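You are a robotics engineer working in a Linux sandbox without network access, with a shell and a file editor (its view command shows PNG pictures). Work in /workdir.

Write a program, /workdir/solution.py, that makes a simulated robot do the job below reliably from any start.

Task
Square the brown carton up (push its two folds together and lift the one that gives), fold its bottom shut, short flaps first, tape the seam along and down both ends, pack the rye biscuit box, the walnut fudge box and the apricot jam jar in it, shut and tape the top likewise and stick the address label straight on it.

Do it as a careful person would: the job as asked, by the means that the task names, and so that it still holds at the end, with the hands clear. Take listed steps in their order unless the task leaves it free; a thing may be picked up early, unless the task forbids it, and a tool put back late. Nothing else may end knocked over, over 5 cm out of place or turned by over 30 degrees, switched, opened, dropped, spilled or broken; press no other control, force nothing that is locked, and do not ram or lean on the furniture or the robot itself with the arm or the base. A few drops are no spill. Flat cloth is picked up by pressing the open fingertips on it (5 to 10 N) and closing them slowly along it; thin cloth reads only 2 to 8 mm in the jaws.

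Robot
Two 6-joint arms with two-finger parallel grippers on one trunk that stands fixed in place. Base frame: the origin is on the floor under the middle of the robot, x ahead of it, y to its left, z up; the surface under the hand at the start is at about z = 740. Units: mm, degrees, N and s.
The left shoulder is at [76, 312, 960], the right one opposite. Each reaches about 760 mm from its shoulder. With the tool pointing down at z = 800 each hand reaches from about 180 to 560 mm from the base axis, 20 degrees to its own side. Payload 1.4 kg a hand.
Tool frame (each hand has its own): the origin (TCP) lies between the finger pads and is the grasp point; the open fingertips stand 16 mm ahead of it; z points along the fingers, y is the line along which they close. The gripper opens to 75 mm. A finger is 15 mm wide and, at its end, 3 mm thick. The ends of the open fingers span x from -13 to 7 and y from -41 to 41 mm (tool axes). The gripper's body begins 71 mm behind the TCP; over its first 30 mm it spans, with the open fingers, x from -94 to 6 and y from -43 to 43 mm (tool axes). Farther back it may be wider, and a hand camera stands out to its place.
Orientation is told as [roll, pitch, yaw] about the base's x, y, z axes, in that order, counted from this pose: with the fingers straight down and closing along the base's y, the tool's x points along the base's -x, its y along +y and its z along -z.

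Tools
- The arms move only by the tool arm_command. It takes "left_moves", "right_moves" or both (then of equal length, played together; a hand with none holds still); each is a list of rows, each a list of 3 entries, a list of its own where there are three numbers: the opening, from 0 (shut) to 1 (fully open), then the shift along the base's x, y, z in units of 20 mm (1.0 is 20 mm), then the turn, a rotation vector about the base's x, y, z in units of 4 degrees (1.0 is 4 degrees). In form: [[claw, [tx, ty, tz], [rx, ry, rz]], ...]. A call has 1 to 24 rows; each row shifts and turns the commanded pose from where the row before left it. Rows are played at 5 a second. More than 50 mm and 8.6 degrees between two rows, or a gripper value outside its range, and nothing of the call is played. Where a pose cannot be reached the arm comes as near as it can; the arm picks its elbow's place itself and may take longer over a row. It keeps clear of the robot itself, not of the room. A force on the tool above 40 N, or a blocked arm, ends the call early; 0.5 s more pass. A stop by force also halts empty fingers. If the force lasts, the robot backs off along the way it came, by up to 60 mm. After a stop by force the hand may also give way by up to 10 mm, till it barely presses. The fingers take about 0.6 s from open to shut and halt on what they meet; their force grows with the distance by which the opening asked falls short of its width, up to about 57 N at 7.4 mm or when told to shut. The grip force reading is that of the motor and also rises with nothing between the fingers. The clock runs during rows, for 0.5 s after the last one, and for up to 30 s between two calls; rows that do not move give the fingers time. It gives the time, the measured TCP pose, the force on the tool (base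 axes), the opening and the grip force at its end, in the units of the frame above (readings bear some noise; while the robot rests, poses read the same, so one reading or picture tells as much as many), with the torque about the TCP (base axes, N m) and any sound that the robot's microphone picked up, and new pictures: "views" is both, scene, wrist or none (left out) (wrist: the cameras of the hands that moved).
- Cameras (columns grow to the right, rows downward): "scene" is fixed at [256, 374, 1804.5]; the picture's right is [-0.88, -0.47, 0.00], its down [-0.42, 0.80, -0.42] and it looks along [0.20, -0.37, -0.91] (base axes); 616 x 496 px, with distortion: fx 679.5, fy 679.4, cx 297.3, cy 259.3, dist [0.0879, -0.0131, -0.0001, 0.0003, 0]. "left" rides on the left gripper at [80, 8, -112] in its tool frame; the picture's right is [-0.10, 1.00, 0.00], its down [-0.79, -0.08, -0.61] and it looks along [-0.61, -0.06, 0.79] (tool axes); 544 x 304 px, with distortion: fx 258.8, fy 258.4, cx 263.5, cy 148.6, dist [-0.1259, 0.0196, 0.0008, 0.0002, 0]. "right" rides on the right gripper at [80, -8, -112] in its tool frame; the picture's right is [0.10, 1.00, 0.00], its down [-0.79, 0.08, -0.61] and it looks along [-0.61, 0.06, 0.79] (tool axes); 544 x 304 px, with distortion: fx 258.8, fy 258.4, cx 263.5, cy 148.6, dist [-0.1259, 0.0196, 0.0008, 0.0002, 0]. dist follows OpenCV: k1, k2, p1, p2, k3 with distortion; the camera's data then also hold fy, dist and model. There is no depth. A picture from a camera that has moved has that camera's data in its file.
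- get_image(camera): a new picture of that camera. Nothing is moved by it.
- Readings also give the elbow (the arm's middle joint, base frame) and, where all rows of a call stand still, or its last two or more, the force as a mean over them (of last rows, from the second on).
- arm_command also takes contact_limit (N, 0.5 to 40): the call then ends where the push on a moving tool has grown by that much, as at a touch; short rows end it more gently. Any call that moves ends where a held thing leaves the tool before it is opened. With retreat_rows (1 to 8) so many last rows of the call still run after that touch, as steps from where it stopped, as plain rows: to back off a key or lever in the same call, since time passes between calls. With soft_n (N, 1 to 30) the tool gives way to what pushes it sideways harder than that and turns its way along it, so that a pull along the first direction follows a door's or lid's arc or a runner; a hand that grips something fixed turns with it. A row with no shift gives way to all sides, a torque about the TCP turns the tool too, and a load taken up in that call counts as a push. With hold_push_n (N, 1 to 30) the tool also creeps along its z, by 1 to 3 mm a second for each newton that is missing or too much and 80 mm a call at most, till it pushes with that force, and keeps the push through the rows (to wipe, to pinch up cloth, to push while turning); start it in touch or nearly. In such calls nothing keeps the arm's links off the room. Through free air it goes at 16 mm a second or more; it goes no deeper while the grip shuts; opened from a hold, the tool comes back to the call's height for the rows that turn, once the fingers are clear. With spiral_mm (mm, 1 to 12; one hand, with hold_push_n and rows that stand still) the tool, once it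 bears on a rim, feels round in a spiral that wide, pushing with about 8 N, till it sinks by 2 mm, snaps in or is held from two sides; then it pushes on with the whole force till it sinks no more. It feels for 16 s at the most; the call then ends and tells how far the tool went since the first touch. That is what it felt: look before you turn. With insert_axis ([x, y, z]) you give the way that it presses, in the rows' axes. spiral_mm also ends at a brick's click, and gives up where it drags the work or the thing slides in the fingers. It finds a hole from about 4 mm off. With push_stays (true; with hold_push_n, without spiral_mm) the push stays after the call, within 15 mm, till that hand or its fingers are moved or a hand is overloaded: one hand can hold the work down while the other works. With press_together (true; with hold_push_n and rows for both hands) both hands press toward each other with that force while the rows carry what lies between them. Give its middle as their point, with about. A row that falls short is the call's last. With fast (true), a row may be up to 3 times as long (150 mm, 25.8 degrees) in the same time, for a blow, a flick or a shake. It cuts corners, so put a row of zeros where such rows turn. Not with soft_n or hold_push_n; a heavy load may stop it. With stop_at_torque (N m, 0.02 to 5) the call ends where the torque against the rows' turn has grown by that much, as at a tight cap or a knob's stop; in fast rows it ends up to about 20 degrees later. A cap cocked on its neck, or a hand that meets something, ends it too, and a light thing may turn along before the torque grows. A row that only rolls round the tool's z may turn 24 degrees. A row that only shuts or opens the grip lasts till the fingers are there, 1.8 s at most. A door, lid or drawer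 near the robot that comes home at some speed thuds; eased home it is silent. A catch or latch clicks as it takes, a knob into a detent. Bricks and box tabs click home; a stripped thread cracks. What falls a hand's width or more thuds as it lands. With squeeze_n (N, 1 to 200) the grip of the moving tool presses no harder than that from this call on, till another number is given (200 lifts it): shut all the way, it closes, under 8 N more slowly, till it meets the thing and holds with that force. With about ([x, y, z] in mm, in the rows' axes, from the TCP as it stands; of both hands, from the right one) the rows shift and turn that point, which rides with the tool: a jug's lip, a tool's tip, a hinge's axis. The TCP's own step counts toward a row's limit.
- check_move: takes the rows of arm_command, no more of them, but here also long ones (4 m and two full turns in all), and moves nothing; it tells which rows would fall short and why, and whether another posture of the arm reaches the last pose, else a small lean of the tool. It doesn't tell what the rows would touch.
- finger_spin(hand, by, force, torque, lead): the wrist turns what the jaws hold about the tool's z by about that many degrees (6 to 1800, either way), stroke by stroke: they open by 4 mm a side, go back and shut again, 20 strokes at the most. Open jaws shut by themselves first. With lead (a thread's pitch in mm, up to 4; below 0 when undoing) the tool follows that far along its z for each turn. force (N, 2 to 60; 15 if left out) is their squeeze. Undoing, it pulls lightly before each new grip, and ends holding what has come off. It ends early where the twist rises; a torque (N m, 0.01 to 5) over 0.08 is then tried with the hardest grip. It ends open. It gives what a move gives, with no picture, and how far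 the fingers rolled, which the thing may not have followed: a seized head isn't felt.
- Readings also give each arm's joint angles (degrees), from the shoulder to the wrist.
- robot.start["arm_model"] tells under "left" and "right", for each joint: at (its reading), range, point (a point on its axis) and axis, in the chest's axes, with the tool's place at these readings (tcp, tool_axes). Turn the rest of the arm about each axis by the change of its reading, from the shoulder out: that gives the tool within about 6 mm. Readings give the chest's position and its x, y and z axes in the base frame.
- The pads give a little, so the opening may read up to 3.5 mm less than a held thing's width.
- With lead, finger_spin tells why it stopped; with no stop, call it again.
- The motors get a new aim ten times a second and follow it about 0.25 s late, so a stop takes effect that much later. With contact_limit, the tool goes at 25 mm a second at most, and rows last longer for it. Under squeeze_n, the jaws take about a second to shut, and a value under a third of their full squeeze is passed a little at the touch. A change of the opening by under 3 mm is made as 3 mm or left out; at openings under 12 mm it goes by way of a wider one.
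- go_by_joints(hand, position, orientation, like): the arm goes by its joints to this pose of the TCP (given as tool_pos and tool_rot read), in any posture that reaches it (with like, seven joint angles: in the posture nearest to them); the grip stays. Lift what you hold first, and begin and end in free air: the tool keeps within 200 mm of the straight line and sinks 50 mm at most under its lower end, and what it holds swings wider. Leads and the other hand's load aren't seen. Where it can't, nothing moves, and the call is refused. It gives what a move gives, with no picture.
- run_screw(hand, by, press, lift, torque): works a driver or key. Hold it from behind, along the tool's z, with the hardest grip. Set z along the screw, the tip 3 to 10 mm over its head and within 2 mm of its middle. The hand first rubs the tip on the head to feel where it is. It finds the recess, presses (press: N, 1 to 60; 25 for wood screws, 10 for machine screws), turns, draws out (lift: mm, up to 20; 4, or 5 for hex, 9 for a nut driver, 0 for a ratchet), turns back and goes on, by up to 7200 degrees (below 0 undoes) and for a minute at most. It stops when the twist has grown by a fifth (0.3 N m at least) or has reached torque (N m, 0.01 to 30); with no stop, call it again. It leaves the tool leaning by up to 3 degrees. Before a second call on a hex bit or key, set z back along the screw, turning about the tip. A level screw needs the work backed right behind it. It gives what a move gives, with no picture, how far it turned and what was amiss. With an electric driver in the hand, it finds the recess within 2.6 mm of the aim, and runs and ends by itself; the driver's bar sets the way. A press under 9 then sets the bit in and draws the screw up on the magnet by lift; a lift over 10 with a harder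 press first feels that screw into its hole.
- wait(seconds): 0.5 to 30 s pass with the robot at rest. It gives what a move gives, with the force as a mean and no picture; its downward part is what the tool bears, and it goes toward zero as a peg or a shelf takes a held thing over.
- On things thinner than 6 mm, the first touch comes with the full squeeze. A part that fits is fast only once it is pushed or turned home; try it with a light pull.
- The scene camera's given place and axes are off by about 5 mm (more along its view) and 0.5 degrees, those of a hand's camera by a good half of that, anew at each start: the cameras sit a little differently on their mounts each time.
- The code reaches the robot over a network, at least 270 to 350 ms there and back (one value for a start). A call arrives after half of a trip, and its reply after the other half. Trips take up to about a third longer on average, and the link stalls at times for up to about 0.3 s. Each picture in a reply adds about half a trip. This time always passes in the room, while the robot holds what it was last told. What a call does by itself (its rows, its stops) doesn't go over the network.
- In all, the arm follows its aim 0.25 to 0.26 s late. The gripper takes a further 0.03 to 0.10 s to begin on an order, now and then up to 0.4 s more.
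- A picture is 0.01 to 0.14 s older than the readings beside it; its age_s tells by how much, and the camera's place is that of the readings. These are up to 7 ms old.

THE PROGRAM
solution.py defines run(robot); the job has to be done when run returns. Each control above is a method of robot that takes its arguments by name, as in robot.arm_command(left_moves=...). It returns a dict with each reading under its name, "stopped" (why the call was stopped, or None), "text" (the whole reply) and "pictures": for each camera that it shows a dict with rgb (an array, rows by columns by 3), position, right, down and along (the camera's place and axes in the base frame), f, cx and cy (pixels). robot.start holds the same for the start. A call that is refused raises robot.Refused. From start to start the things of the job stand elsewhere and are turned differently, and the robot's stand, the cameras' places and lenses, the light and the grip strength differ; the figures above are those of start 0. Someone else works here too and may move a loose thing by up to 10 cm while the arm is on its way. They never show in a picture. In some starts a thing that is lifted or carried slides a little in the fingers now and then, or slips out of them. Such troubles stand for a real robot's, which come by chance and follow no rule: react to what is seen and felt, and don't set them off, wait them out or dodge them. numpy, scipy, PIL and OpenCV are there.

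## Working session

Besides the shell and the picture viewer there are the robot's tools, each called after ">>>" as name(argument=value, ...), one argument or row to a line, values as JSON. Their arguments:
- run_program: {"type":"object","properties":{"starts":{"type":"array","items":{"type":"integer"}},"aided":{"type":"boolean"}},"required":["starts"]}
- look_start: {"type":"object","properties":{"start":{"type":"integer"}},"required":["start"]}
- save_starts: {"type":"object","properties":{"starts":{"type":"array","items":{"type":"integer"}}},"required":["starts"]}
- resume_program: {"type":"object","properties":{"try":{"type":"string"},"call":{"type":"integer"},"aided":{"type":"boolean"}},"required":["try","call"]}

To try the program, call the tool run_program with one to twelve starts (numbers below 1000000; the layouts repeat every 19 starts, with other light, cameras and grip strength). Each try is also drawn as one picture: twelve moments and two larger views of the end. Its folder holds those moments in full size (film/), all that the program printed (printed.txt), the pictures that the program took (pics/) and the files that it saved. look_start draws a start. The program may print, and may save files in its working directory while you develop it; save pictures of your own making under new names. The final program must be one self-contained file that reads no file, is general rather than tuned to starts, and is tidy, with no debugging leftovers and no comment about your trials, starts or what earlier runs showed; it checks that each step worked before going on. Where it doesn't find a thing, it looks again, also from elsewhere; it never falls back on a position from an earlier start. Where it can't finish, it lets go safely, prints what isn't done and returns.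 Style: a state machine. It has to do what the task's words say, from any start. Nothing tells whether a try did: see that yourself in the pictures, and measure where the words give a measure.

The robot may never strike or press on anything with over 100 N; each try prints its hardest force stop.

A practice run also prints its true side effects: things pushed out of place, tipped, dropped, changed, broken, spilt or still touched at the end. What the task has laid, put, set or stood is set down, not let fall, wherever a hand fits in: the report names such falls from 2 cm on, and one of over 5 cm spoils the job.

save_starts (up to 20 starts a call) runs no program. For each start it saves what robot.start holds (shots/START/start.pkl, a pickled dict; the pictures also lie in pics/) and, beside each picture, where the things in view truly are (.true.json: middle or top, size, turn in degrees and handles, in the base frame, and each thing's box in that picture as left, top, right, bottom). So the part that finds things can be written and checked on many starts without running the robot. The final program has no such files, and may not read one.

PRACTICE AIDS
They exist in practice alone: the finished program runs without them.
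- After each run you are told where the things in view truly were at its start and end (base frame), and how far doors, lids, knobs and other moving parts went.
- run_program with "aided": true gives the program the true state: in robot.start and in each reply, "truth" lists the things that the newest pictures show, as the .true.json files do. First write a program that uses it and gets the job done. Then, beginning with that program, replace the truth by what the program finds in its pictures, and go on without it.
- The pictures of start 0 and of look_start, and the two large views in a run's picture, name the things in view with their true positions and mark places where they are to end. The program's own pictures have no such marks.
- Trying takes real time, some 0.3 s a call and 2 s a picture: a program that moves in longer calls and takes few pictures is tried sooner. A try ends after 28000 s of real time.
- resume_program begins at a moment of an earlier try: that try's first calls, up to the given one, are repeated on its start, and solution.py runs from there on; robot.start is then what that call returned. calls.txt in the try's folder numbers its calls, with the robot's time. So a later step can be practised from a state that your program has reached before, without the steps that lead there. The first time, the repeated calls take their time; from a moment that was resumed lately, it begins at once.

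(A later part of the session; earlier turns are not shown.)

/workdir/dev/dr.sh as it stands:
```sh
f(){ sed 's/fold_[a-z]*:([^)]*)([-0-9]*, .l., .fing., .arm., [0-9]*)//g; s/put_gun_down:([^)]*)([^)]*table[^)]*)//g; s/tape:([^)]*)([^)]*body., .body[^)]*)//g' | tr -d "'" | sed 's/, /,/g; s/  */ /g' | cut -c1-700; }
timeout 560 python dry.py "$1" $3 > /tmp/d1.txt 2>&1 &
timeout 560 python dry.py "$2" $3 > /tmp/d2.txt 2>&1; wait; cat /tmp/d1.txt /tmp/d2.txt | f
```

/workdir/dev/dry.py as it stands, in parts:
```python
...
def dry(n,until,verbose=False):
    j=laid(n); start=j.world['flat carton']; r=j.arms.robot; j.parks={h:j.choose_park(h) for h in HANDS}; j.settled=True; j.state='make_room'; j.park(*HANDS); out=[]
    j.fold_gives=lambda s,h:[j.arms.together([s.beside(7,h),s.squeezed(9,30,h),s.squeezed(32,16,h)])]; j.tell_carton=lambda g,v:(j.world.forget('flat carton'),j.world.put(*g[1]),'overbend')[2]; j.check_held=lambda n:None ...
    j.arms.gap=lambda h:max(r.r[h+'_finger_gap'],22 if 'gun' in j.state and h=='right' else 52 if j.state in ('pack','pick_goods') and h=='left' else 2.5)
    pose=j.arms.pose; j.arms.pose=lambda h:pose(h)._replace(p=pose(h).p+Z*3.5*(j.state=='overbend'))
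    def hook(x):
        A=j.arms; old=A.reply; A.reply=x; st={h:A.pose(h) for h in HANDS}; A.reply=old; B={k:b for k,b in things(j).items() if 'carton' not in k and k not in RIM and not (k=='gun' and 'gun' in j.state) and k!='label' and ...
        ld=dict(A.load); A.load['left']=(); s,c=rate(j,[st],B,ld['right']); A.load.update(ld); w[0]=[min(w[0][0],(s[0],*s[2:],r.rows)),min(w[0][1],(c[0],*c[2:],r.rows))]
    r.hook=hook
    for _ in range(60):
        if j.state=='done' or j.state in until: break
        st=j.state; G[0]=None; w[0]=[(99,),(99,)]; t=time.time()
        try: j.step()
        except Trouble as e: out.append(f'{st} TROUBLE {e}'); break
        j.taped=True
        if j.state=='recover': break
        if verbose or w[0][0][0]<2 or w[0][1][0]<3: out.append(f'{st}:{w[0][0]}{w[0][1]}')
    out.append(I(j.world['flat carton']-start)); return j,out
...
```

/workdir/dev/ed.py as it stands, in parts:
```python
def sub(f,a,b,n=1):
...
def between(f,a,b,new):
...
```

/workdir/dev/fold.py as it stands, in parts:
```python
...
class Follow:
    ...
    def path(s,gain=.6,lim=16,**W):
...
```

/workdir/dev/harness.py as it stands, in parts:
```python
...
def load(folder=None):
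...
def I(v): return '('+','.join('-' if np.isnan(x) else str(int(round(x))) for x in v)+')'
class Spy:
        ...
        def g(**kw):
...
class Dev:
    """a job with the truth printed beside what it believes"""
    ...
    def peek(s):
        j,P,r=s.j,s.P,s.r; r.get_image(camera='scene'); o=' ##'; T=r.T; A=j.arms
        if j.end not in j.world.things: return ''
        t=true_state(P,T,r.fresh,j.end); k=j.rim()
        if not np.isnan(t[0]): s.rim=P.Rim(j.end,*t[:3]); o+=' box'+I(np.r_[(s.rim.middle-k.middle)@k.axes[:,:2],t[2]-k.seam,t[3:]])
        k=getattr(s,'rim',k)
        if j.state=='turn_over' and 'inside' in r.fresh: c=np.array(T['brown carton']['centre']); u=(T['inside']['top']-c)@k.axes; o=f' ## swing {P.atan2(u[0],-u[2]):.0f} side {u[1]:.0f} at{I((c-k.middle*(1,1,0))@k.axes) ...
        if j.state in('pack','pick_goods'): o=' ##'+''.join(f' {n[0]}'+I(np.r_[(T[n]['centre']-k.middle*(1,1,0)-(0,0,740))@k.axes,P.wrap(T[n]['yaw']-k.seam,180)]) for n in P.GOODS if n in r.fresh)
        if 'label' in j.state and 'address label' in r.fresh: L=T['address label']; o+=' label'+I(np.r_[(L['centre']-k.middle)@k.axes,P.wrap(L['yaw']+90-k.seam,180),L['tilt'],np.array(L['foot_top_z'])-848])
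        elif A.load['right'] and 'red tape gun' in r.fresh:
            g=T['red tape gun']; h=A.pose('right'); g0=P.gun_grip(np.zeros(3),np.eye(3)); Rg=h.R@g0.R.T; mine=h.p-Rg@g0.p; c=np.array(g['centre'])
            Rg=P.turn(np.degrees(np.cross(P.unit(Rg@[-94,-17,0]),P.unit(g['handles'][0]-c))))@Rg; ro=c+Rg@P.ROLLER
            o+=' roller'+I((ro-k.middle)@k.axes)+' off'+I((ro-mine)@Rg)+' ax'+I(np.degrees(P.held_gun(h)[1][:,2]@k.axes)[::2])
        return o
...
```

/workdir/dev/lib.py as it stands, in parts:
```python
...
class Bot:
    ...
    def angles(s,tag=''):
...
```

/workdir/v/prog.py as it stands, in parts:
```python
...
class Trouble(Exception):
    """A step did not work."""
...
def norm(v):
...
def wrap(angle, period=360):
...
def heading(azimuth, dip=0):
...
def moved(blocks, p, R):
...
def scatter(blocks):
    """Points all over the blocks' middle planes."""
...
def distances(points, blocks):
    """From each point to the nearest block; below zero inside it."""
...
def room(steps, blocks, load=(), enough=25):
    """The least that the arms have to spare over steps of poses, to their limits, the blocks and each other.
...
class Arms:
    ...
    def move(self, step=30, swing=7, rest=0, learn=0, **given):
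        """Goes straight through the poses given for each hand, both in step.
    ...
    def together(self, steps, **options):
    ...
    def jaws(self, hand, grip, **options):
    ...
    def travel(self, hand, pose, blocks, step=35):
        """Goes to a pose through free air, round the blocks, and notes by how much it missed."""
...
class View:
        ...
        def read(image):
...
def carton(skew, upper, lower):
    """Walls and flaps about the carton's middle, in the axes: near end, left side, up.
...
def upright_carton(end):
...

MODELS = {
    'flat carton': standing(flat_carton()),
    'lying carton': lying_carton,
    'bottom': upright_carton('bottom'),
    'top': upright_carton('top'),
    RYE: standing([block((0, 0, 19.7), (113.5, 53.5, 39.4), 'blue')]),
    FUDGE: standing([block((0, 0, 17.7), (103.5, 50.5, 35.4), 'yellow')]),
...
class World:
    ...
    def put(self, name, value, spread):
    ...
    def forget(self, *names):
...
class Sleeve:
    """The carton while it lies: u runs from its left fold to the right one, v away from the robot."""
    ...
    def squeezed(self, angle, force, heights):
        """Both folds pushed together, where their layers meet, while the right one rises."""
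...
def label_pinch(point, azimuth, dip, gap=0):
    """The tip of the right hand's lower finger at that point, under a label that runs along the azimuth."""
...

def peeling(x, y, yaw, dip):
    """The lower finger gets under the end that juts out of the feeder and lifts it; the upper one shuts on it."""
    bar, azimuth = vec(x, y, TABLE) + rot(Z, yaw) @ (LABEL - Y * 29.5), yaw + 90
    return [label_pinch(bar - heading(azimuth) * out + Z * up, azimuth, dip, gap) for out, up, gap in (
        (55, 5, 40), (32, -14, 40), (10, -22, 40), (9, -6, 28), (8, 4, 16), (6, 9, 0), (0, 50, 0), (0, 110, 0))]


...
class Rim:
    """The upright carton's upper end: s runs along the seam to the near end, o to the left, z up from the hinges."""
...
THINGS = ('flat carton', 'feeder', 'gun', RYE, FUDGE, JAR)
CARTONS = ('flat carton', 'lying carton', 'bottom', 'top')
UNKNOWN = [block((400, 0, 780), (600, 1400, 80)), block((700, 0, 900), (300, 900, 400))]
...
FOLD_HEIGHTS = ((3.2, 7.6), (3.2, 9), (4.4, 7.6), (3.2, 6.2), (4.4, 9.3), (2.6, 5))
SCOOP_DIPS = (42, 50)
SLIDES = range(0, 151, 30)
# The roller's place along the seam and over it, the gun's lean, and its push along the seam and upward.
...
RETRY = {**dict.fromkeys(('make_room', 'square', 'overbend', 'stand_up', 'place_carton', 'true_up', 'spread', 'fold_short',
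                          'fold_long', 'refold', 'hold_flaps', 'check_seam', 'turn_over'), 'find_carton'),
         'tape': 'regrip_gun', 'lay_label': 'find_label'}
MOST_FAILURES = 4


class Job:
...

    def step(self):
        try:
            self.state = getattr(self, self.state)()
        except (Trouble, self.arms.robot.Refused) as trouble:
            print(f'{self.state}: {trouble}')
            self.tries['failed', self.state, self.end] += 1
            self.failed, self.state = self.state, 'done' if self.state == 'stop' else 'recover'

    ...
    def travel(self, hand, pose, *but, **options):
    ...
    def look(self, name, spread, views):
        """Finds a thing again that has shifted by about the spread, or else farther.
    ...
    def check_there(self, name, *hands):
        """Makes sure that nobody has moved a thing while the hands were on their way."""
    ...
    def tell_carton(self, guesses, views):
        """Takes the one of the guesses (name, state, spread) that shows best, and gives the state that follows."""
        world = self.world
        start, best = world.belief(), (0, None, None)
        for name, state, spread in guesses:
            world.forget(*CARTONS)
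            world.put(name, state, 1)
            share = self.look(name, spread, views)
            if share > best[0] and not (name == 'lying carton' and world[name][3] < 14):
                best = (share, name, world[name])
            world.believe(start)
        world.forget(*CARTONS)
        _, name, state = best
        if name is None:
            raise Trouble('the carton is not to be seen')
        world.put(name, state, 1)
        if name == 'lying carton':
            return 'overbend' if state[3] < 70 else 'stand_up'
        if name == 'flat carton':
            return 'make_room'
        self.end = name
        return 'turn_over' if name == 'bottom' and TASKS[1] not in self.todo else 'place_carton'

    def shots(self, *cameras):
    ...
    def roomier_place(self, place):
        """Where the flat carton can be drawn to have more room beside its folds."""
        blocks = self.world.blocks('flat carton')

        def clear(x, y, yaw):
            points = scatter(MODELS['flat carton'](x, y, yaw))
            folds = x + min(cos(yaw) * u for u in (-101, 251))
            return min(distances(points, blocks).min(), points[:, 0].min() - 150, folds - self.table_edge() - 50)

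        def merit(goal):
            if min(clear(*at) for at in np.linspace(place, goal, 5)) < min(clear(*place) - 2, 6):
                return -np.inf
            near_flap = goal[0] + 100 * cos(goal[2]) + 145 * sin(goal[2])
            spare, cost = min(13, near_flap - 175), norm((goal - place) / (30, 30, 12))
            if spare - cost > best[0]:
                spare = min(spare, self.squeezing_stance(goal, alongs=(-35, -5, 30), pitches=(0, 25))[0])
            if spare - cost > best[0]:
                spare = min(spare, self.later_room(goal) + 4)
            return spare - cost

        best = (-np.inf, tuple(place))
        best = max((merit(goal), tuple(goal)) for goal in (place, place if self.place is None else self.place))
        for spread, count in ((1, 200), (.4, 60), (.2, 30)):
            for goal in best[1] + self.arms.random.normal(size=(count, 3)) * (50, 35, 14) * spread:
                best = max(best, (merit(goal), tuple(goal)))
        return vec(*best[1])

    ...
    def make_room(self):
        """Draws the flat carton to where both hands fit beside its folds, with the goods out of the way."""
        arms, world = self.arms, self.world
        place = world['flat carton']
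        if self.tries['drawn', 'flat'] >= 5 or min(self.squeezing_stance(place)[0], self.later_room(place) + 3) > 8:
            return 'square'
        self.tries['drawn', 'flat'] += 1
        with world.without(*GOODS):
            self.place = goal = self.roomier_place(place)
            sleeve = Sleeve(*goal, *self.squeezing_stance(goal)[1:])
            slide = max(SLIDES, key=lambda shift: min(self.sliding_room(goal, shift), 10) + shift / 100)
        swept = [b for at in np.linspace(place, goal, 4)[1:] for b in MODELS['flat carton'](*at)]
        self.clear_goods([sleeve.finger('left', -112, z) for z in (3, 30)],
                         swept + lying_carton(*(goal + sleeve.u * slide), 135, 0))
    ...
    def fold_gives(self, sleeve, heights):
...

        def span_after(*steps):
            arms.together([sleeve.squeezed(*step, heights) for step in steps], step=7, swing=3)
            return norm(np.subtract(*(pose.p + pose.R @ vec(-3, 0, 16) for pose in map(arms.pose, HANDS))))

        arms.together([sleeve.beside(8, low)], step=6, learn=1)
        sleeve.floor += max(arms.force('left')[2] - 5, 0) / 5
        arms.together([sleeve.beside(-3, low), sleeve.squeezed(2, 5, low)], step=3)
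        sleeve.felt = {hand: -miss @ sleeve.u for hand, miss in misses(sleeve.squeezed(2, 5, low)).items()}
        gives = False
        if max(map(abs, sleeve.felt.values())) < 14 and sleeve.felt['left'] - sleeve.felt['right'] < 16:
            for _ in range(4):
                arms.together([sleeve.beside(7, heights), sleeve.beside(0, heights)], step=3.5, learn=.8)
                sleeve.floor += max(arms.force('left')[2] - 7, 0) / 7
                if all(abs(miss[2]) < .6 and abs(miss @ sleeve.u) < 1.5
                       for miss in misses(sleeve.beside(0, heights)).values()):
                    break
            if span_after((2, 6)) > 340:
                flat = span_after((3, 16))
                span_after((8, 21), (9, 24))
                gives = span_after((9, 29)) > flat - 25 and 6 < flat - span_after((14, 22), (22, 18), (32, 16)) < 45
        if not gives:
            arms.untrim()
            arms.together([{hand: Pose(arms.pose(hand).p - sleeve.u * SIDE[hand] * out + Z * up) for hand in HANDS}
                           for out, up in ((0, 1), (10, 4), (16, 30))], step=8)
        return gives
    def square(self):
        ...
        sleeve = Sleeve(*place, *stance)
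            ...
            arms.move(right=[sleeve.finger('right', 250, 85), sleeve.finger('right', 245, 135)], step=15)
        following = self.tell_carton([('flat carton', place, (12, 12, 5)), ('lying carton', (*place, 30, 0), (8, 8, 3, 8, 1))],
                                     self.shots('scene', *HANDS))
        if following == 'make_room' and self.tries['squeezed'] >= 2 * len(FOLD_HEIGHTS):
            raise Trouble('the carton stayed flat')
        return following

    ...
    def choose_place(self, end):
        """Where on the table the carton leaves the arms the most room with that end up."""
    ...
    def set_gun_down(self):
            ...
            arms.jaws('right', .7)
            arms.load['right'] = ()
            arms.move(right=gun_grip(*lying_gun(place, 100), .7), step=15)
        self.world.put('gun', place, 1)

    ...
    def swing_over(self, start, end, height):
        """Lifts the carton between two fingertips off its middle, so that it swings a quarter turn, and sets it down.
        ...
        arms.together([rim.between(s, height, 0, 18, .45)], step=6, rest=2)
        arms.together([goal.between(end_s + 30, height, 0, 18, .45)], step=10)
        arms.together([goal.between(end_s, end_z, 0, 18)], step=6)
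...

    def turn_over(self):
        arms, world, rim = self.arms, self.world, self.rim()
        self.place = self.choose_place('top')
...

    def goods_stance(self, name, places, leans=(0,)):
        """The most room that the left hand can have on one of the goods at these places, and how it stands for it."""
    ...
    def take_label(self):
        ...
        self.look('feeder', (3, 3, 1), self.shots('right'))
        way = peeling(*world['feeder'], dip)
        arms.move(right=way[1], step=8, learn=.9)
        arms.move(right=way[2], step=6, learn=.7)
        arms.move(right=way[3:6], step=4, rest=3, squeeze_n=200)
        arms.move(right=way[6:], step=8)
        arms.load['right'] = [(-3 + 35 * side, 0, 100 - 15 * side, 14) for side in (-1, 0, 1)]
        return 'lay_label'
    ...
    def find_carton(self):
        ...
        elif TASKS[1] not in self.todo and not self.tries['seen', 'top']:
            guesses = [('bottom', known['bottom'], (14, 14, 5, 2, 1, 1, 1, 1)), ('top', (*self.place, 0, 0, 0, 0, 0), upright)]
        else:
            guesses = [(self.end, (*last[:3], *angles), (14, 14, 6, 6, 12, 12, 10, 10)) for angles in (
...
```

```bash
cd /workdir; cat src/a_arms.py
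```

```text
"""Square a carton up, shut and tape it, pack it and label it, with two arms.

Lengths are in mm, angles in degrees, forces in N. The parts, in order: geometry,
the arms, the cameras, what is known of the room, and the job as a state machine.
"""
import re
from collections import Counter, namedtuple
from contextlib import contextmanager, suppress
from itertools import product

import cv2
import numpy as np
from scipy.ndimage import gaussian_filter1d
from scipy.sparse.csgraph import dijkstra
from scipy.spatial.transform import Rotation


class Trouble(Exception):
    """A step did not work."""


class Blocked(Trouble):
    """An arm met something."""


# ---------------------------------------------------------------- geometry

X, Y, Z = np.eye(3)
DOWN = np.diag([-1., 1., -1.])
TABLE = 740.

# aim: where the tool is to be once the joints have given way, if that is not p.
Pose = namedtuple('Pose', 'p R grip aim', defaults=(None, None, None))
Block = namedtuple('Block', 'mid axes half stuff')


def vec(*values):
    return np.array(values, float)


def norm(v):
    return np.linalg.norm(v, axis=-1)


def unit(v):
    return np.asarray(v, float) / norm(v)


def at_most(v, length):
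    return v * min(1, length / max(norm(v), 1e-9))


def sin(angle):
    return np.sin(np.radians(angle))


def cos(angle):
    return np.cos(np.radians(angle))


def atan2(y, x):
    return np.degrees(np.arctan2(y, x))


def wrap(angle, period=360):
    return (angle + period / 2) % period - period / 2


def ramp(x, zero, one):
    return np.clip((x - zero) / (one - zero), 0, 1)


def turn(rotvec):
    return cv2.Rodrigues(np.radians(rotvec).astype(float))[0]


def turn_of(R):
    return np.degrees(Rotation.from_matrix(R).as_rotvec())


def rot(axis, angle):
    return turn(unit(axis) * angle)


def heading(azimuth, dip=0):
    return vec(cos(azimuth) * cos(dip), sin(azimuth) * cos(dip), -sin(dip))


def frame(z, y=None, x=None):
    """Axes with the given z, and y or x as near to the given one as can be."""
    z = unit(z)
    if y is None:
        y = np.cross(z, x)
    y = unit(y - z * (y @ z))
    return np.column_stack([np.cross(y, z), y, z])


def block(mid, size, stuff='other', axes=np.eye(3)):
    return Block(np.asarray(mid, float), axes, np.asarray(size, float) / 2, stuff)


def drum(mid, radius, height, stuff):
    return [block(mid, (1.966 * radius, .526 * radius, height), stuff, rot(Z, t)) for t in range(0, 180, 30)]


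def sheet(corner, u, v, thickness=3.5):
    normal = unit(np.cross(u, v))
    axes = np.column_stack([unit(u), unit(v), normal])
    return block(corner + (u + v) / 2, (norm(u), norm(v), thickness), 'card', axes)


def moved(blocks, p, R):
    return [Block(p + R @ b.mid, R @ b.axes, b.half, b.stuff) for b in blocks]


def stacked(blocks):
    return [np.array([b[i] for b in blocks]) for i in range(3)]


def scatter(blocks):
    """Points all over the blocks' middle planes."""
    grid = np.array(list(product(np.linspace(-1, 1, 7), np.linspace(-1, 1, 5), [0])))
    return np.vstack([b.mid + (grid * b.half) @ b.axes.T for b in blocks])


def distances(points, blocks):
    """From each point to the nearest block; below zero inside it."""
    mid, axes, half = stacked(blocks)
    local = points @ axes.transpose(1, 0, 2).reshape(3, -1) - np.einsum('bi,bij->bj', mid, axes).ravel()
    out = np.abs(local.reshape(points.shape[:-1] + (-1, 3))) - half
    return (norm(np.maximum(out, 0)) + np.minimum(out.max(-1), 0)).min(-1)


# ---------------------------------------------------------------- the arms

HANDS = ('left', 'right')
SIDE = {'left': 1, 'right': -1}
OTHER = {'left': 'right', 'right': 'left'}
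LIMITS = np.array([[-148, 173], [-88, 118], [2, 175], [-88, 88], [2, 178], [-118, 118]], float)
STIFFNESS = vec(300, 280, 300, 15, 14, 11)  # N m per radian
UPPER_ARM, FOREARM, ELBOW_BEND = 264., np.hypot(245, 60), atan2(60, 245)
OPENING = 75.
FINGER_BALLS = 16
LOADED_SAG = 20
PLATFORM = block((-80, 0, 435), (450, 860, 870))
# The robot keeps its arms this far from its platform and mast.
BODY = [block((-67, 0, 440), (476, 860, 880)), block((-60, 0, 1300), (150, 150, 900))]


def solve(hand, p, R):
    """Joint angles for a pose, and by how many degrees they stay inside their limits."""
    side = SIDE[hand]
    wrist = p - 166.3 * R[:, 2] - 44 * R[:, 0] - (60, 300 * side, 960)
    swivel = atan2(wrist[1], wrist[0])
    local = rot(Z, -swivel) @ R
    yaw = atan2(local[1, 2], np.hypot(local[0, 2], local[2, 2]))
    pitch = atan2(-local[2, 2], local[0, 2])
    rest = (rot(Y, pitch) @ rot(Z, yaw)).T @ local
    out, up = norm(wrist[:2]) - 20 - 74 * cos(pitch), wrist[2] + 74 * sin(pitch)
    span = max(np.hypot(out, up), 20)
    shoulder, elbow = np.degrees(np.arccos(np.clip([
        (UPPER_ARM ** 2 + span ** 2 - FOREARM ** 2) / (2 * UPPER_ARM * span),
        (UPPER_ARM ** 2 + FOREARM ** 2 - span ** 2) / (2 * UPPER_ARM * FOREARM)], -1, 1)))
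    lift = 90 - atan2(up, out) - shoulder
    fore = lift + 90 - elbow + ELBOW_BEND
    roll = atan2(rest[2, 1], rest[1, 1])
    q = vec(-side * swivel, lift, 90 + fore - lift, pitch - fore, 90 + side * yaw, -side * roll)
    slack = min((q - LIMITS[:, 0]).min(), (LIMITS[:, 1] - q).min(), .6 * (UPPER_ARM + FOREARM - span))
    return q, slack


def slack(hand, pose):
    return solve(hand, pose.p, pose.R)[1]


def chain(hand, q):
    """For rows of joint angles: the TCP, the tool's axes, and a point and the axis of each joint."""
    side = SIDE[hand]
    q = np.atleast_2d(q) - (0, 0, 90, 0, 90, 0)
    links = (((0, 0, 0), -side * Z), ((20, 0, 0), Y), ((0, 0, 264), Y),
             ((245, 0, 60), Y), ((74, 0, 0), side * Z), ((0, 0, 0), -side * X))
    at, R, points, axes = vec(60, 300 * side, 960), np.tile(np.eye(3), (len(q), 1, 1)), [], []
    for angles, (step, axis) in zip(q.T, links):
        at = at + R @ vec(*step)
        points.append(at)
        axes.append(R @ axis)
        R = R @ Rotation.from_rotvec(np.radians(angles)[:, None] * axis).as_matrix()
    R = R @ rot(Y, 90)
    return at + R @ vec(44, 0, 166.3), R, np.stack(points, 1), np.stack(axes, 1)


def pose_of(hand, q):
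    p, R = chain(hand, q)[:2]
    return Pose(p[0], R[0])


def offset_pose(hand, pose, offsets):
    return pose_of(hand, solve(hand, pose.p, pose.R)[0] + offsets)


def within_limits(hand, pose):
    """The pose, tilted about its TCP as far as the wrist's limits call for."""
    for _ in range(4):
        q = solve(hand, pose.p, pose.R)[0]
        allowed = np.clip(q, LIMITS[:, 0] + 1.5, LIMITS[:, 1] - 1.5)
        if np.abs(allowed - q)[3:].max() > .3:
            pose = pose._replace(R=pose_of(hand, allowed).R)
    return pose


def pushing(hand, pose, *loads):
    """What to command so that the soft joints leave the tool at pose while it exerts loads (force, point)."""
    q = solve(hand, pose.p, pose.R)[0]
    points, axes = (part[0] for part in chain(hand, q)[2:])
    torque = sum((np.cross(at - points, force) * axes).sum(1) for force, at in loads) / 1000
    return pose_of(hand, q + np.degrees(torque / STIFFNESS))._replace(grip=pose.grip, aim=pose.p)


def tip_corner(R, along, grip=0):
    """The corner of the fingertips that leads along that direction, in tool axes."""
    local = R.T @ along
    return vec(7 if local[0] > 0 else -13, (3 + grip * OPENING / 2) * np.sign(local[1]), 16)


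def balls(hand, q, grip, load=()):
    """Middles and radii of balls that cover the arm, for rows of joint angles."""
    half = grip * OPENING / 2
    finger = ((-3, 2, 9, 9), (-6, 4, -6, 13), (-28, 4, -10, 11), (-8, 7, -28, 15), (-48, 6, -30, 14),
              (-10, 9, -54, 17), (-42, 9, -54, 17), (-76, 9, -54, 17))
    tool = [(x, s * (half + y), z, r) for x, y, z, r in finger for s in (1, -1)]
    tool += [(x, y, -80, 19) for x in (-78, -44, -10) for y in (-29, 0, 29)]
    tool += [(-80, 0, -106, 20), (-44, 0, -115, 35), (-44, 0, -150, 35)]
    tool += [(x, 8 * SIDE[hand], -112, r) for x, r in ((10, 11), (32, 11), (54, 11), (80, 21))]
    tool = np.array(tool + list(load), float)
    p, R, points, _ = chain(hand, q)
    middles, radii = [p[:, None] + tool[:, :3] @ R.transpose(0, 2, 1)], list(tool[:, 3])
    for a, b, count, radius in ((4, 3, 3, 37), (3, 2, 7, 36), (2, 1, 7, 38)):
        along = np.linspace(0, 1, count)[:, None]
        middles.append(points[:, a, None] + (points[:, b, None] - points[:, a, None]) * along)
        radii += [radius] * count
    return np.concatenate(middles, 1), np.array(radii)


def gaps(balls_a, balls_b):
    """For each row and each of the first balls, how far it is from the nearest of the second."""
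    (a, radii_a), (b, radii_b) = balls_a, balls_b
    squares = (a ** 2).sum(-1)[..., None] + (b ** 2).sum(-1)[:, None] - 2 * a @ b.transpose(0, 2, 1)
    return (np.sqrt(np.maximum(squares, 0)) - radii_b).min(-1) - radii_a


def room(steps, blocks, load=(), enough=25):
    """The least that the arms have to spare over steps of poses, to their limits, the blocks and each other.

    The load is the right hand's.
    """
    least, covers = enough, {}
    for hand in HANDS:
        rows = [i for i, step in enumerate(steps) if hand in step]
        if rows:
            q, spare = zip(*(solve(hand, *steps[i][hand][:2]) for i in rows))
            grip = max(steps[i][hand].grip or 0 for i in rows)
            middles, radii = balls(hand, np.array(q), grip, load if hand == 'right' else ())
            covers[hand] = (np.array(rows), middles, radii)
            least = min(least, 2 * min(spare), (distances(middles, blocks + BODY) - radii).min(),
                        (middles[..., 2] - radii)[:, FINGER_BALLS:].min() - TABLE)
    if len(covers) == 2:
        _, *both = np.intersect1d(covers['left'][0], covers['right'][0], return_indices=True)
        if len(both[0]):
            pair = [(middles[rows, FINGER_BALLS:], radii[FINGER_BALLS:])
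                    for rows, (_, middles, radii) in zip(both, covers.values())]
            least = min(least, gaps(*pair).min())
    return least


def arm_blocks(hand, pose, pad):
    """The arm as the cameras see it; the fingers and their base come first."""
    blocks = []
    for s in (1, -1):
        for z, back in ((8, -20), (-8, -38), (-24, -58), (-40, -80), (-60, -95)):
            thick = 3 + (24 - z) * .27
            mid = ((back + 7) / 2, s * (pose.grip * OPENING + thick) / 2, z)
            blocks.append(block(mid, vec(7 - back, thick, 18) + pad))
    blocks += [block((-44, 0, -82), vec(104, 96, 30) + pad), block((-44, 0, -150), vec(66, 66, 120) + pad),
               block((35, 8 * SIDE[hand], -112), vec(120, 24, 26) + pad)]
    blocks = moved(blocks, pose.p, pose.R)
    points = chain(hand, solve(hand, pose.p, pose.R)[0])[2][0]
    for a, b in zip(points[1:4], points[2:5]):
        axes = frame(b - a, y=np.cross(b - a, Z) + 1e-6)
        blocks.append(block((a + b) / 2, vec(80, 90, norm(b - a) + 50) + pad, axes=axes))
    return blocks


class Arms:
    """Both arms, in true poses: the joints' offsets are taken out of readings and commands."""

    def __init__(self, robot):
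        self.robot = robot
        self.reply = robot.start
        self.offsets = {hand: np.zeros(6) for hand in HANDS}
        self.trim = {hand: np.zeros(3) for hand in HANDS}
        self.load = {hand: () for hand in HANDS}
        self.sent = {hand: self.reading(hand) for hand in HANDS}
        self.heard = ''
        self.random = np.random.default_rng(0)

    def gap(self, hand):
        return self.reply[hand + '_finger_gap']

    def force(self, hand):
        return vec(*self.reply[hand + '_ft_force'])

    def reading(self, hand):
        R = Rotation.from_euler('xyz', self.reply[hand + '_tool_rot'], degrees=True).as_matrix() @ DOWN
        return Pose(vec(*self.reply[hand + '_tool_pos']), R, float(np.clip(self.gap(hand) / OPENING, 0, 1)))

    def pose(self, hand):
        reading = self.reading(hand)
        return offset_pose(hand, reading, self.offsets[hand])._replace(grip=reading.grip)

    def goal(self, hand):
        return offset_pose(hand, self.sent[hand], self.offsets[hand])._replace(grip=self.sent[hand].grip)

    def wait(self, seconds):
        self.reply = self.robot.wait(seconds=seconds)

    def rows(self, hand, poses):
        """The rows that take the hand through the poses; the last one is noted as sent."""
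        rows = []
        for pose in poses:
            old, new = self.sent[hand], within_limits(hand, offset_pose(hand, pose, -self.offsets[hand]))
            shift, swing = at_most(new.p - old.p, 49), at_most(turn_of(new.R @ old.R.T), 8.5)
            rows.append([float(pose.grip), (shift / 20).tolist(), (swing / 4).tolist()])
            self.sent[hand] = Pose(old.p + shift, turn(swing) @ old.R, float(pose.grip))
        return rows

    def play(self, tracks, **options):
        """Plays one pose a row for each hand; tells whether a touch that was asked for ended it."""
        first, count = 0, max(map(len, tracks.values()))
        while first < count:
            part = range(first, min(first + 24, count))
            moves = {hand + '_moves': self.rows(hand, [track[min(i, len(track) - 1)] for i in part])
                     for hand, track in tracks.items()}
            self.reply = self.robot.arm_command(**moves, **options)
            text, stopped = self.reply['text'], str(self.reply['stopped'] or '')
            self.heard += ' '.join(line for line in text.split('\n') if 'heard' in line)
            short = [float(length) for length in re.findall(r'short by ([\d.]+) mm', text)]
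            if stopped or short:
                for hand in tracks:
                    self.sent[hand] = self.reading(hand)._replace(grip=self.sent[hand].grip)
            if 'left the tool' in stopped and not any(self.load[hand] for hand in tracks):
                first += max(int(re.search(r'\d+', stopped)[0]) - 1, 1)
            elif stopped and 'contact_limit' in options:
                return True
            elif stopped:
                raise Blocked(stopped)
            else:
                first += 24
        return False

    def move(self, step=30, swing=7, rest=0, learn=0, **given):
        """Goes straight through the poses given for each hand, both in step.

        learn is the share of the last pose's miss that is added to the moves that follow.
        """
        ways = {hand: given.pop(hand) for hand in HANDS if hand in given}
        ways = {hand: way if isinstance(way, list) else [way] for hand, way in ways.items()}
        now = {hand: self.goal(hand) for hand in ways}
        tracks = {hand: [] for hand in ways}
        for k in range(max(map(len, ways.values()))):
            to = {}
            for hand, way in ways.items():
                p, R, grip, _ = way[min(k, len(way) - 1)]
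                to[hand] = Pose(now[hand].p if p is None else p + self.trim[hand],
                                now[hand].R if R is None else R, now[hand].grip if grip is None else grip)
            turns = {hand: turn_of(to[hand].R @ now[hand].R.T) for hand in ways}
            need = max(max(norm(to[hand].p - now[hand].p) / step, norm(turns[hand]) / swing) for hand in ways)
            count = max(int(np.ceil(need - .01)), 1)
            for hand in ways:
                for part in np.arange(1, count + 1) / count:
                    p = now[hand].p + (to[hand].p - now[hand].p) * part
                    tracks[hand].append(Pose(p, turn(turns[hand] * part) @ now[hand].R, to[hand].grip))
            now = to
        touched = self.play({hand: track + track[-1:] * rest for hand, track in tracks.items()}, **given)
        if learn and not touched:
            for hand, way in ways.items():
                self.correct(hand, way[-1], learn)
        return touched

    def together(self, steps, **options):
        return self.move(**{hand: [step[hand] for step in steps] for hand in steps[0]}, **options)

    def correct(self, hand, pose, share):
        if pose.p is not None:
            miss = (pose.p if pose.aim is None else pose.aim) - self.pose(hand).p
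            self.trim[hand] = at_most(self.trim[hand] + share * miss, 16)

    def untrim(self, *hands):
        for hand in hands or HANDS:
            self.trim[hand] = np.zeros(3)

    def shift(self, hand, by, grip=None, **options):
        return self.move(**{hand: Pose(self.goal(hand).p - self.trim[hand] + by, None, grip)}, **options)

    def jaws(self, hand, grip, **options):
        self.move(**{hand: Pose(None, None, grip)}, rest=2, **options)

    def clearance(self, hand, q, grip, blocks):
        """For rows of joint angles, how far each of the arm's balls is from the blocks and the other arm."""
        middles, radii = mine = balls(hand, q, grip, self.load[hand])
        other = self.pose(OTHER[hand])
        theirs = balls(OTHER[hand], solve(OTHER[hand], other.p, other.R)[0], other.grip, self.load[OTHER[hand]])
        sagged = middles - Z * (LOADED_SAG if self.load[hand] else 0)
        things = np.minimum(distances(sagged, blocks + BODY), sagged[..., 2] - TABLE) - radii
        return np.minimum(things, gaps(mine, theirs))

    def route(self, hand, start, end, blocks):
        """Joint angles to pass through on a way that keeps clear of everything."""
        grip = max(start.grip, end.grip)
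        ends = np.array([solve(hand, pose.p, pose.R)[0] for pose in (start, end)])
        at_ends = self.clearance(hand, ends, grip, blocks)
        weights = vec(6, 6, 5, 4, 3.5, 2)

        def free(q, margin):
            away = norm((q[:, None] - ends) * weights)[..., None]
            need = np.minimum((at_ends - 3 + .12 * away).min(1), margin)
            return (self.clearance(hand, q, grip, blocks) >= need).all(1)

        def between(a, b):
            return np.linspace(a, b, int(norm((b - a) * weights) / 14) + 2)

        nodes = list(ends)
        for pose in (start, end):
            for by in (Z * 45, Z * 110, -pose.R[:, 2] * 45, -pose.R[:, 2] * 100):
                nodes.append(np.clip(solve(hand, pose.p + by, pose.R)[0], LIMITS[:, 0] + 3, LIMITS[:, 1] - 3))
        for margin, spread in ((22, 8), (20, 16), (14, 28), (8, 20), (2, 35)):
            line = ends[0] + (ends[1] - ends[0]) * self.random.uniform(-.1, 1.1, (90, 1))
            drawn = line + self.random.normal(size=(90, 6)) * spread + vec(0, -.6, 0, 0, 0, 0) * spread
            drawn = np.vstack([nodes[2:], np.clip(drawn, LIMITS[:, 0] + 3, LIMITS[:, 1] - 3)])
            graph = np.vstack([ends, drawn[free(drawn, margin)]])
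            cost, tried = norm((graph[:, None] - graph) * weights) + 15, set()
            for _ in range(120):
                length, before = dijkstra(cost, indices=1, return_predecessors=True)
                if not np.isfinite(length[0]):
                    break
                way = [0]
                while way[-1] != 1:
                    way.append(before[way[-1]])
                for a, b in zip(way, way[1:]):
                    if (a, b) not in tried and not free(between(graph[a], graph[b]), margin).all():
                        cost[a, b] = cost[b, a] = 0
                        break
                    tried.add((a, b))
                else:
                    return graph[way]
        raise Trouble(f'the {hand} arm finds no free way')

    def catch_up(self, hand):
        """After a stop the robot's aim may not be the one that was sent; a free hand shows where it is."""
        reading, sent = self.reading(hand), self.sent[hand]
        sag = Z * (7 if self.load[hand] else 3)
        if norm(reading.p + sag - sent.p) > 9 or norm(turn_of(reading.R @ sent.R.T)) > 5:
            self.sent[hand] = Pose(reading.p + sag, reading.R, sent.grip)

    def travel(self, hand, pose, blocks, step=35):
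        """Goes to a pose through free air, round the blocks, and notes by how much it missed."""
        self.catch_up(hand)
        start = self.goal(hand)
        pose = within_limits(hand, pose)._replace(grip=start.grip if pose.grip is None else pose.grip)
        if slack(hand, pose) < 0:
            raise Trouble(f'the {hand} arm cannot reach its place')
        way = self.route(hand, start, pose, blocks)
        p, R = chain(hand, np.vstack([np.linspace(a, b, 100) for a, b in zip(way, way[1:])]))[:2]
        moves, swings = norm(np.diff(p, axis=0)), norm(turn_of(R[1:] @ R[:-1].transpose(0, 2, 1)))
        gone = np.cumsum(np.maximum(moves, 3 * swings))
        pace = np.minimum(1, .4 + np.minimum(gone, gone[-1] - gone) / 120)
        rows = np.cumsum(np.maximum(moves / step, swings / 7.5) / pace)
        picks = np.searchsorted(rows, np.linspace(0, rows[-1], int(rows[-1]) + 2)[1:-1])
        track = [Pose(p[i], R[i], pose.grip) for i in (*picks, -1)]
        self.untrim(hand)
        self.play({hand: track})
        if norm(self.pose(hand).p - pose.p) > (45 if self.load[hand] else 25):
            raise Blocked(f'the {hand} hand did not get to its place')
        self.correct(hand, pose, .9)
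```

```bash
cd /workdir/dev; cat > e.py <<'EOF'
from ed import *
# 1 relative span
sub('d',"""        def span_after(*steps):
            arms.together([sleeve.squeezed(*step, heights) for step in steps], step=7, swing=3)
            return norm(np.subtract(*(pose.p + pose.R @ vec(-3, 0, 16) for pose in map(arms.pose, HANDS))))
""","""        def span():
            return norm(np.subtract(*(pose.p + pose.R @ vec(-3, 0, 16) for pose in map(arms.pose, HANDS))))

        def span_after(*steps):
            arms.together([sleeve.squeezed(*step, heights) for step in steps], step=7, swing=3)
            return span()
""")
sub('d',"        gives = False\n        if max(map(abs","        gives, touching_span = False, span()\n        if max(map(abs")
sub('d',"if span_after((2, 6)) > 340:","if span_after((2, 6)) > touching_span - 9:")
# 2 dense outline
sub('d',"""            points = scatter(MODELS['flat carton'](x, y, yaw))
            folds""","""            points = vec(x, y, TABLE + 6) + FLAT_OUTLINE @ rot(Z, yaw).T
            folds""")
sub('d',"""            if min(clear(*at) for at in np.linspace(place, goal, 5)) < min(clear(*place) - 2, 6):
                return -np.inf
""","""            if any(clear(*at) < min(at_first + .1 * norm(at - place) - 1, 8) for at in np.linspace(goal, place, 9)):
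                return -np.inf
""")
sub('d',"        best = (-np.inf, tuple(place))\n        best = max((merit","        at_first, best = clear(*place), (-np.inf, tuple(place))\n        best = max((merit")
sub('d',"SCOOP_DIPS = (42, 50)\n","""FLAT_OUTLINE = np.array([(u, v, 0) for u, v in product(np.linspace(-101, 251, 30), np.linspace(-128, 128, 22))
                         if abs(u - 75) == 176 or abs(v) == 128])
SCOOP_DIPS = (42, 50)
""")
sub('d',"""        place = world['flat carton']
        sleeve = Sleeve(*place, *stance)
        heights""","""        self.place = place = world['flat carton']
        sleeve = Sleeve(*place, *stance)
        heights""")
sub('d',"""        following = self.tell_carton([('flat carton', place, (12, 12, 5)), ('lying carton', (*place, 30, 0), (8, 8, 3, 8, 1))],
                                     self.shots('scene', *HANDS))
""","""        views = self.shots('scene', *HANDS)
        following = self.tell_carton([('flat carton', place, (12, 12, 5)),
                                      ('lying carton', (*place, 30, 0), (8, 8, 3, 8, 1))], views)
        if following == 'make_room' and norm(world['flat carton'] - place) > 15:
            self.look('feeder', (6, 6, 3), views)
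""")
# 3 label pinch
sub('c',"def peeling(x, y, yaw, dip):","def peeling(x, y, yaw, dip, shy=0):")
sub('c',"label_pinch(bar - heading(azimuth) * out + Z * up, azimuth, dip, gap)","label_pinch(bar - heading(azimuth) * (out + shy) + Z * up, azimuth, dip, gap)")
between('d',"        way = peeling(*world['feeder'], dip)\n","        arms.move(right=way[6:], step=8)\n","""        shy = max(3 - 3 * self.tries['label missed'], -3)
        way = peeling(*world['feeder'], dip, shy)
        arms.move(right=way[1], step=8, learn=.9)
        arms.move(right=way[2], step=6, learn=.7)
        arms.move(right=way[3:6], step=4, rest=3, squeeze_n=200)
        while arms.gap('right') > 2:
            shy += 5
            way = peeling(*world['feeder'], dip, shy)
            arms.jaws('right', way[4].grip)
            if shy > 18:
                raise Trouble('the fingers catch the feeder')
            arms.move(right=way[4:6], step=4, rest=4)
""")
sub('d',"""                arms.load['right'] = ()
                raise Trouble('the label is not in the fingers')""","""                arms.load['right'] = ()
                self.tries['label missed'] += 1
                raise Trouble('the label is not in the fingers')""")
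sub('a',"            least = min(least, 2 * min(spare), (distances","            stretch = 1.5 * (min(angles[2] for angles in q) - STRETCHED)\n            least = min(least, 2 * min(spare), stretch, (distances")
sub('a',"OPENING = 75.\n","STRETCHED = 32  # with the elbow's angle below this, the joints' friction reads as a great force\nOPENING = 75.\n")
# 4 on end
sub('b',"MODELS = {\n","""def carton_on_end(x, y, opening):
    axes = np.column_stack([Z, heading(opening - 90), heading(opening)])
    return moved(carton(0, (0, 0, 0, 0), (90, 90, 90, 90)), vec(x, y, TABLE + LONG + 2), axes)


MODELS = {
""")
sub('b',"    'top': upright_carton('top'),\n","    'carton on end': carton_on_end,\n    'top': upright_carton('top'),\n")
sub('d',"CARTONS = ('flat carton', 'lying carton', 'bottom', 'top')","CARTONS = ('flat carton', 'lying carton', 'bottom', 'carton on end', 'top')")
sub('d',"'check_seam', 'turn_over'), 'find_carton')","'check_seam', 'turn_over', 'set_upright'), 'find_carton')")
sub('d',"""        if name == 'flat carton':
            return 'make_room'
""","""        if name not in RIM:
            return 'make_room' if name == 'flat carton' else 'set_upright'
""")
sub('d',"goal.between(end_s + 30, height, 0, 18, .45)","goal.between(end_s + 30 * np.sign(s), height, 0, 18, .45)")
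between('d',"    def turn_over(self):\n","    def goods_stance","""    def turning_place(self):
        \"\"\"Where the carton can be turned over, as near as can be to its next place.\"\"\"
        self.place = self.choose_place('top')
        blocks = self.world.blocks(*CARTONS)

        def merit(shift):
            goal = Rim('top', *(self.place + shift))
            clear = distances(scatter(MODELS['top'](*(self.place + shift), 0, 0, 0, 0, 0)), blocks).min()
            spare = room([goal.between(8, 843, 25), goal.between(-29, 886, 25)], blocks, enough=15)
            return min(spare, clear - 20) - norm(shift) / 8

        return Rim('top', *(self.place + max(product((0, -20, -40), (0, 20, 40, 60, -20), (0,)), key=merit)))

    def leave_upright(self, rim):
        self.arms.together([rim.between(0, 960, 40)], step=20)
        self.world.forget(*CARTONS)
        self.world.put('top', (*rim.middle[:2], rim.seam, 0, 0, 0, 0, 0), 1)
        self.tries['turned over'] += 1
        if self.tries['turned over'] > 2 * MOST_FAILURES:
            return 'stop'
        return 'find_carton'

    def turn_over(self):
        \"\"\"Swings the carton onto its far end wall, and from there onto its bottom.\"\"\"
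        rim, goal = self.rim(), self.turning_place()
        for hand, pose in rim.between(45, 940, 40).items():
            self.travel(hand, pose)
        self.check_there(self.end, *HANDS)
        self.swing_over((rim, 45, 860), (goal, -29, 886), 945)
        self.swing_over((goal, 8, 843), (goal, 0, 838), 900)
        return self.leave_upright(goal)

    def set_upright(self):
        \"\"\"Swings the carton onto its bottom where it has come to lie on an end wall.\"\"\"
        goal, (x, y, opening) = self.turning_place(), self.world['carton on end']
        rim = Rim('top', x, y, goal.seam + wrap(opening - goal.seam, 180))
        s = 46 * cos(opening - rim.seam)
        for hand, pose in rim.between(s, 940, 40).items():
            self.travel(hand, pose)
        self.check_there('carton on end', *HANDS)
        self.swing_over((rim, s, 843), (goal, 0, 838), 900)
        return self.leave_upright(goal)

""")
sub('d',"""            guesses = [('bottom', known['bottom'], (14, 14, 5, 2, 1, 1, 1, 1)), ('top', (*self.place, 0, 0, 0, 0, 0), upright)]
""","""            place = known.get('top', self.place)[:3]
            guesses = [('top', (*place, 0, 0, 0, 0, 0), upright), ('bottom', known['bottom'], (14, 14, 5, 2, 1, 1, 1, 1))]
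            guesses += [('carton on end', place - heading(place[2] + way) * 42 + (0, 0, way), (14, 14, 5)) for way in (0, 180)]
""")
EOF
python e.py; cat ed.py; grep -n "turn_over\|stand_up" ../runs/136_start95/printed.txt ../runs/136_start91/printed.txt | cut -c1-900; cat ../runs/136_start95/printed.txt | cut -c1-400 | tail -12
```

```text
def sub(f,a,b,n=1):
    f='/workdir/src/'+{'a':'a_arms','b':'b_eyes','c':'c_poses','d':'d_job'}[f]+'.py'; s=open(f).read(); assert s.count(a)>=1,(f,a); open(f,'w').write(s.replace(a,b,n))
def between(f,a,b,new):
    f='/workdir/src/'+{'a':'a_arms','b':'b_eyes','c':'c_poses','d':'d_job'}[f]+'.py'; s=open(f).read(); i=s.index(a); k=s.index(b,i) if b else len(s); open(f,'w').write(s[:i]+new+s[k:])
../runs/136_start95/printed.txt:3:78 overbend; 90 stand_up;    [98] ['stopped in row 6 (right hand): the held thing left the tool; the commanded pose is now the']
../runs/136_start95/printed.txt:5:219 put_gun_down; 226 check_seam; 231 turn_over; 249 place_carton;  [254] look top NO true(445,-70,61,1,1,1,1,1) err(21,90,89,-2,-1,-1,-1,-1) s61/199 r8/200 l29/197 r37/176 l23/216 s47/198
../runs/136_start91/printed.txt:3:78 overbend; 89 stand_up;    [97] ['stopped in row 6 (right hand): the held thing left the tool; the commanded pose is now the']
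../runs/136_start91/printed.txt:11:125 stand_up; stand_up: the right arm cannot reach its place
../runs/136_start91/printed.txt:16:140 stand_up; stand_up: the right arm cannot reach its place
../runs/136_start91/printed.txt:21:155 stand_up; stand_up: the right arm cannot reach its place
../runs/136_start91/printed.txt:25:170 stand_up; stand_up: the right arm cannot reach its place
 [278] look top NO true(-,-,-,-,-,-,-,-) err(-,-,-,-,-,-,-,-) s58/213 l20/276 r33/203 l61/239 r39/233 s48/245
find_carton: the carton is not to be seen
  TROUBLE 278 
279 recover; 279 find_carton;  [286] look bottom NO true(312,4,241,-1,-,90,90,90) err(127,-49,-91,0,-,0,0,0) s32/224 l10/254 r1/191 l40/232 r5/217 s8/221
 [286] look top NO true(-,-,-,-,-,-,-,-) err(-,-,-,-,-,-,-,-) s63/213 l27/278 r33/202 l67/251 r45/230 s40/227
find_carton: the carton is not to be seen
  TROUBLE 286 
287 recover; 287 find_carton;  [294] look bottom NO true(312,4,241,-1,-,90,90,90) err(127,-49,-91,0,-,0,0,0) s34/224 l10/253 r1/192 l33/229 r5/215 s8/220
 [294] look top NO true(-,-,-,-,-,-,-,-) err(-,-,-,-,-,-,-,-) s58/213 l30/277 r41/204 l64/245 r44/235 s63/231
find_carton: the carton is not to be seen
  TROUBLE 294 
todo ['pack the rye biscuit box', 'pack the walnut fudge box', 'pack the apricot jam jar', 'fold and tape the top', 'put the tape gun back', 'stick the label on'] 594s cpu 97
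```

```bash
cd /workdir/dev; cat > e.py <<'EOF'
from ed import *
sub('d',"""        self.tries['turned over'] += 1
        if self.tries['turned over'] > 2 * MOST_FAILURES:
            return 'stop'
""","")
sub('d',"""    def step(self):
        try:
""","""    def step(self):
        self.tries['begun', self.state] += 1
        if self.tries['begun', self.state] > MOST_VISITS:
            self.state = 'stop'
        try:
""")
sub('d',"MOST_FAILURES = 4\n","MOST_FAILURES, MOST_VISITS = 4, 20\n")
s=open('harness.py').read()
s=s.replace("""        if j.end not in j.world.things: return ''
""","""        if j.state in('stand_up','set_upright','turn_over') and 'brown carton' in r.fresh:
            k=P.Rim('bottom',*j.place); c=np.array(T['brown carton']['centre']); o=f' ## at{I((c-k.middle*(1,1,0))@k.axes)} tilt{T["brown carton"].get("tilt")} '+str({n[:12]:round(T[n]['now']) for n in r.fresh if 'now' in T[n] and abs(T[n]['now'])>4 and ('bottom' in n or j.state=='stand_up')})
            if 'inside' in r.fresh: o+=' up'+I(((T['inside']['top']-c)@k.axes))
            return o
        if j.end not in j.world.things: return ''
""")
open('harness.py','w').write(s)
s=open('dry.py').read()
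s=s.replace("j.tell_carton=lambda g,v:(j.world.forget('flat carton'),j.world.put(*g[1]),'overbend')[2];","j.tell_carton=lambda g,v:(j.world.forget('flat carton'),j.world.put(*g[1]),'overbend')[2] if j.state=='square' else (j.world.put(*g[0]),setattr(j,'end','top'),'place_carton')[2];")
open('dry.py','w').write(s)
EOF
python e.py
cat > ../solution.py <<'EOF'
import sys; sys.path.insert(0,'/workdir/dev')
from harness import *
def run(robot):
    d=Dev(robot,spy=('fold_short','stand_up','set_upright'),loud=True); j=d.j
    if j.state=='place_carton': j.state='find_carton'; d.run(until=('place_carton',),most=6,troubles=1)
    else: d.run(until=('fold_long','place_carton'),most=6,troubles=1)
EOF
(bash dr.sh "range(0,19,2)" "range(1,19,2)" > /tmp/dry_all.txt 2>&1 &)
```

```text
(no output)
```

>>> resume_program(
  try="136_start86",
  call=395,
  aided=true,
)

```text
start 86: the program ran to its end; ended at 910 s after 48 calls; force stops 0; side effects: parcel right bottom is still touched; parcel left bottom is still touched; picture: runs/138_start86/film.png
truly, at the start (base frame, mm): brown carton middle [456.0, 53.0, 742.0], turned -81.0 degrees; rye biscuit box middle [533.0, 267.0, 760.0], turned 78.0 degrees; brown carton inside top [410.0, 46.0, 818.0], turned -81.0 degrees; walnut fudge box middle [399.0, 279.0, 758.0], turned 48.0 degrees; apricot jam jar middle [632.0, 267.0, 765.0], turned -95.0 degrees; address label middle [586.0, -248.0, 815.0], turned -77.0 degrees; brown carton front bottom flap middle [366.0, 39.0, 742.0], turned to 0.0 degrees (shut 90.0, open 0.0); brown carton back bottom flap middle [389.0, -109.0, 751.0], turned to 0.0 degrees (shut 90.0, open 0.0); brown carton left bottom flap middle [366.0, 65.0, 748.0], turned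 to 0.0 degrees (shut 90.0, open 0.0); brown carton left wall middle [452.0, 78.0, 748.0], turned to 2.0 degrees (shut 90.0, open 0.0); brown carton back wall middle [479.0, -95.0, 751.0], turned to 178.0 degrees (shut 90.0, open 0.0); brown carton left top flap middle [539.0, 92.0, 748.0], turned to 0.0 degrees (shut 90.0, open 0.0); brown carton front top flap middle [546.0, 68.0, 742.0], turned to 0.0 degrees (shut 90.0, open 0.0); brown carton back top flap middle [570.0, -81.0, 751.0], turned to 0.0 degrees (shut 90.0, open 0.0); label feeder middle [616.0, -241.0, 777.0], turned -77.0 degrees
truly, at the end (base frame, mm): brown carton middle [376.0, -76.0, 868.0], turned -34.0 degrees; rye biscuit box middle [529.0, 296.0, 760.0], turned 77.0 degrees; walnut fudge box middle [401.0, 310.0, 758.0], turned 22.0 degrees; apricot jam jar middle [632.0, 267.0, 765.0], turned -95.0 degrees; address label middle [586.0, -248.0, 815.0], turned -77.0 degrees; brown carton right bottom flap middle [468.0, -49.0, 911.0], turned to 100.3 degrees (shut 90.0, open 0.0); brown carton left bottom flap middle [364.0, 26.0, 914.0], turned to 95.9 degrees (shut 90.0, open 0.0); brown carton front bottom flap middle [371.0, -83.0, 959.0], turned to -10.6 degrees (shut 90.0, open 0.0); brown carton back bottom flap middle [460.0, 58.0, 960.0], turned to -8.8 degrees (shut 90.0, open 0.0); brown carton left wall middle [332.0, 46.0, 869.0], turned to 92.4 degrees (shut 90.0, open 0.0); brown carton back wall middle [457.0, 54.0, 869.0], turned to 87.6 degrees (shut 90.0, open 0.0); brown carton front top flap middle [379.0, -71.0, 777.0], turned to 8.9 degrees (shut 90.0, open 0.0); brown carton back top flap middle [457.0, 54.0, 778.0], turned to 0.1 degrees (shut 90.0, open 0.0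); brown carton left top flap middle [333.0, 46.0, 781.0], turned to 0.8 degrees (shut 90.0, open 0.0); label feeder middle [616.0, -241.0, 777.0], turned -77.0 degrees; parcel leaflet middle [800.0, 34.0, 873.0], turned -90.0 degrees
truly, parts that move: brown carton front bottom flap turns from 90 (shut) to 0 (open) degrees: 0 at the start, -10.7 to 0 on the way, -10.6 at the end; brown carton back bottom flap turns from 90 (shut) to 0 (open) degrees: 0 at the start, -8.9 to 0 on the way, -8.8 at the end; brown carton left bottom flap turns from 90 (shut) to 0 (open) degrees: 0 at the start, 0 to 111.4 on the way, 95.9 at the end; brown carton left wall turns from 90 (shut) to 0 (open) degrees: 2 at the start, 2 to 92.5 on the way, 92.4 at the end; brown carton back wall turns from 90 (shut) to 0 (open) degrees: 178 at the start, 87.5 to 178 on the way, 87.6 at the end; brown carton left top flap turns from 90 (shut) to 0 (open) degrees: 0 at the start, 0 to 0.8 on the way, 0.8 at the end; brown carton front top flap turns from 90 (shut) to 0 (open) degrees: 0 at the start, 0 to 12.1 on the way, 8.9 at the end; brown carton back top flap turns from 90 (shut) to 0 (open) degrees: 0 at the start, -0.1 to 0.4 on the way, 0.1 at the end
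 [402] look bottom 0.41 true(436,-1,149,0,0,0,-9,-11) err(8,5,0,0,-2,1,1,1) s140/269 r64/154 l57/265 r79/153 l67/247 s105/295
443 fold_long; todo ['fold and tape the bottom', 'pack the rye biscuit box', 'pack the walnut fudge box', 'pack the apricot jam jar', 'fold and tape the top', 'put the tape gun back', 'stick the label on'] 56s cpu 8
```

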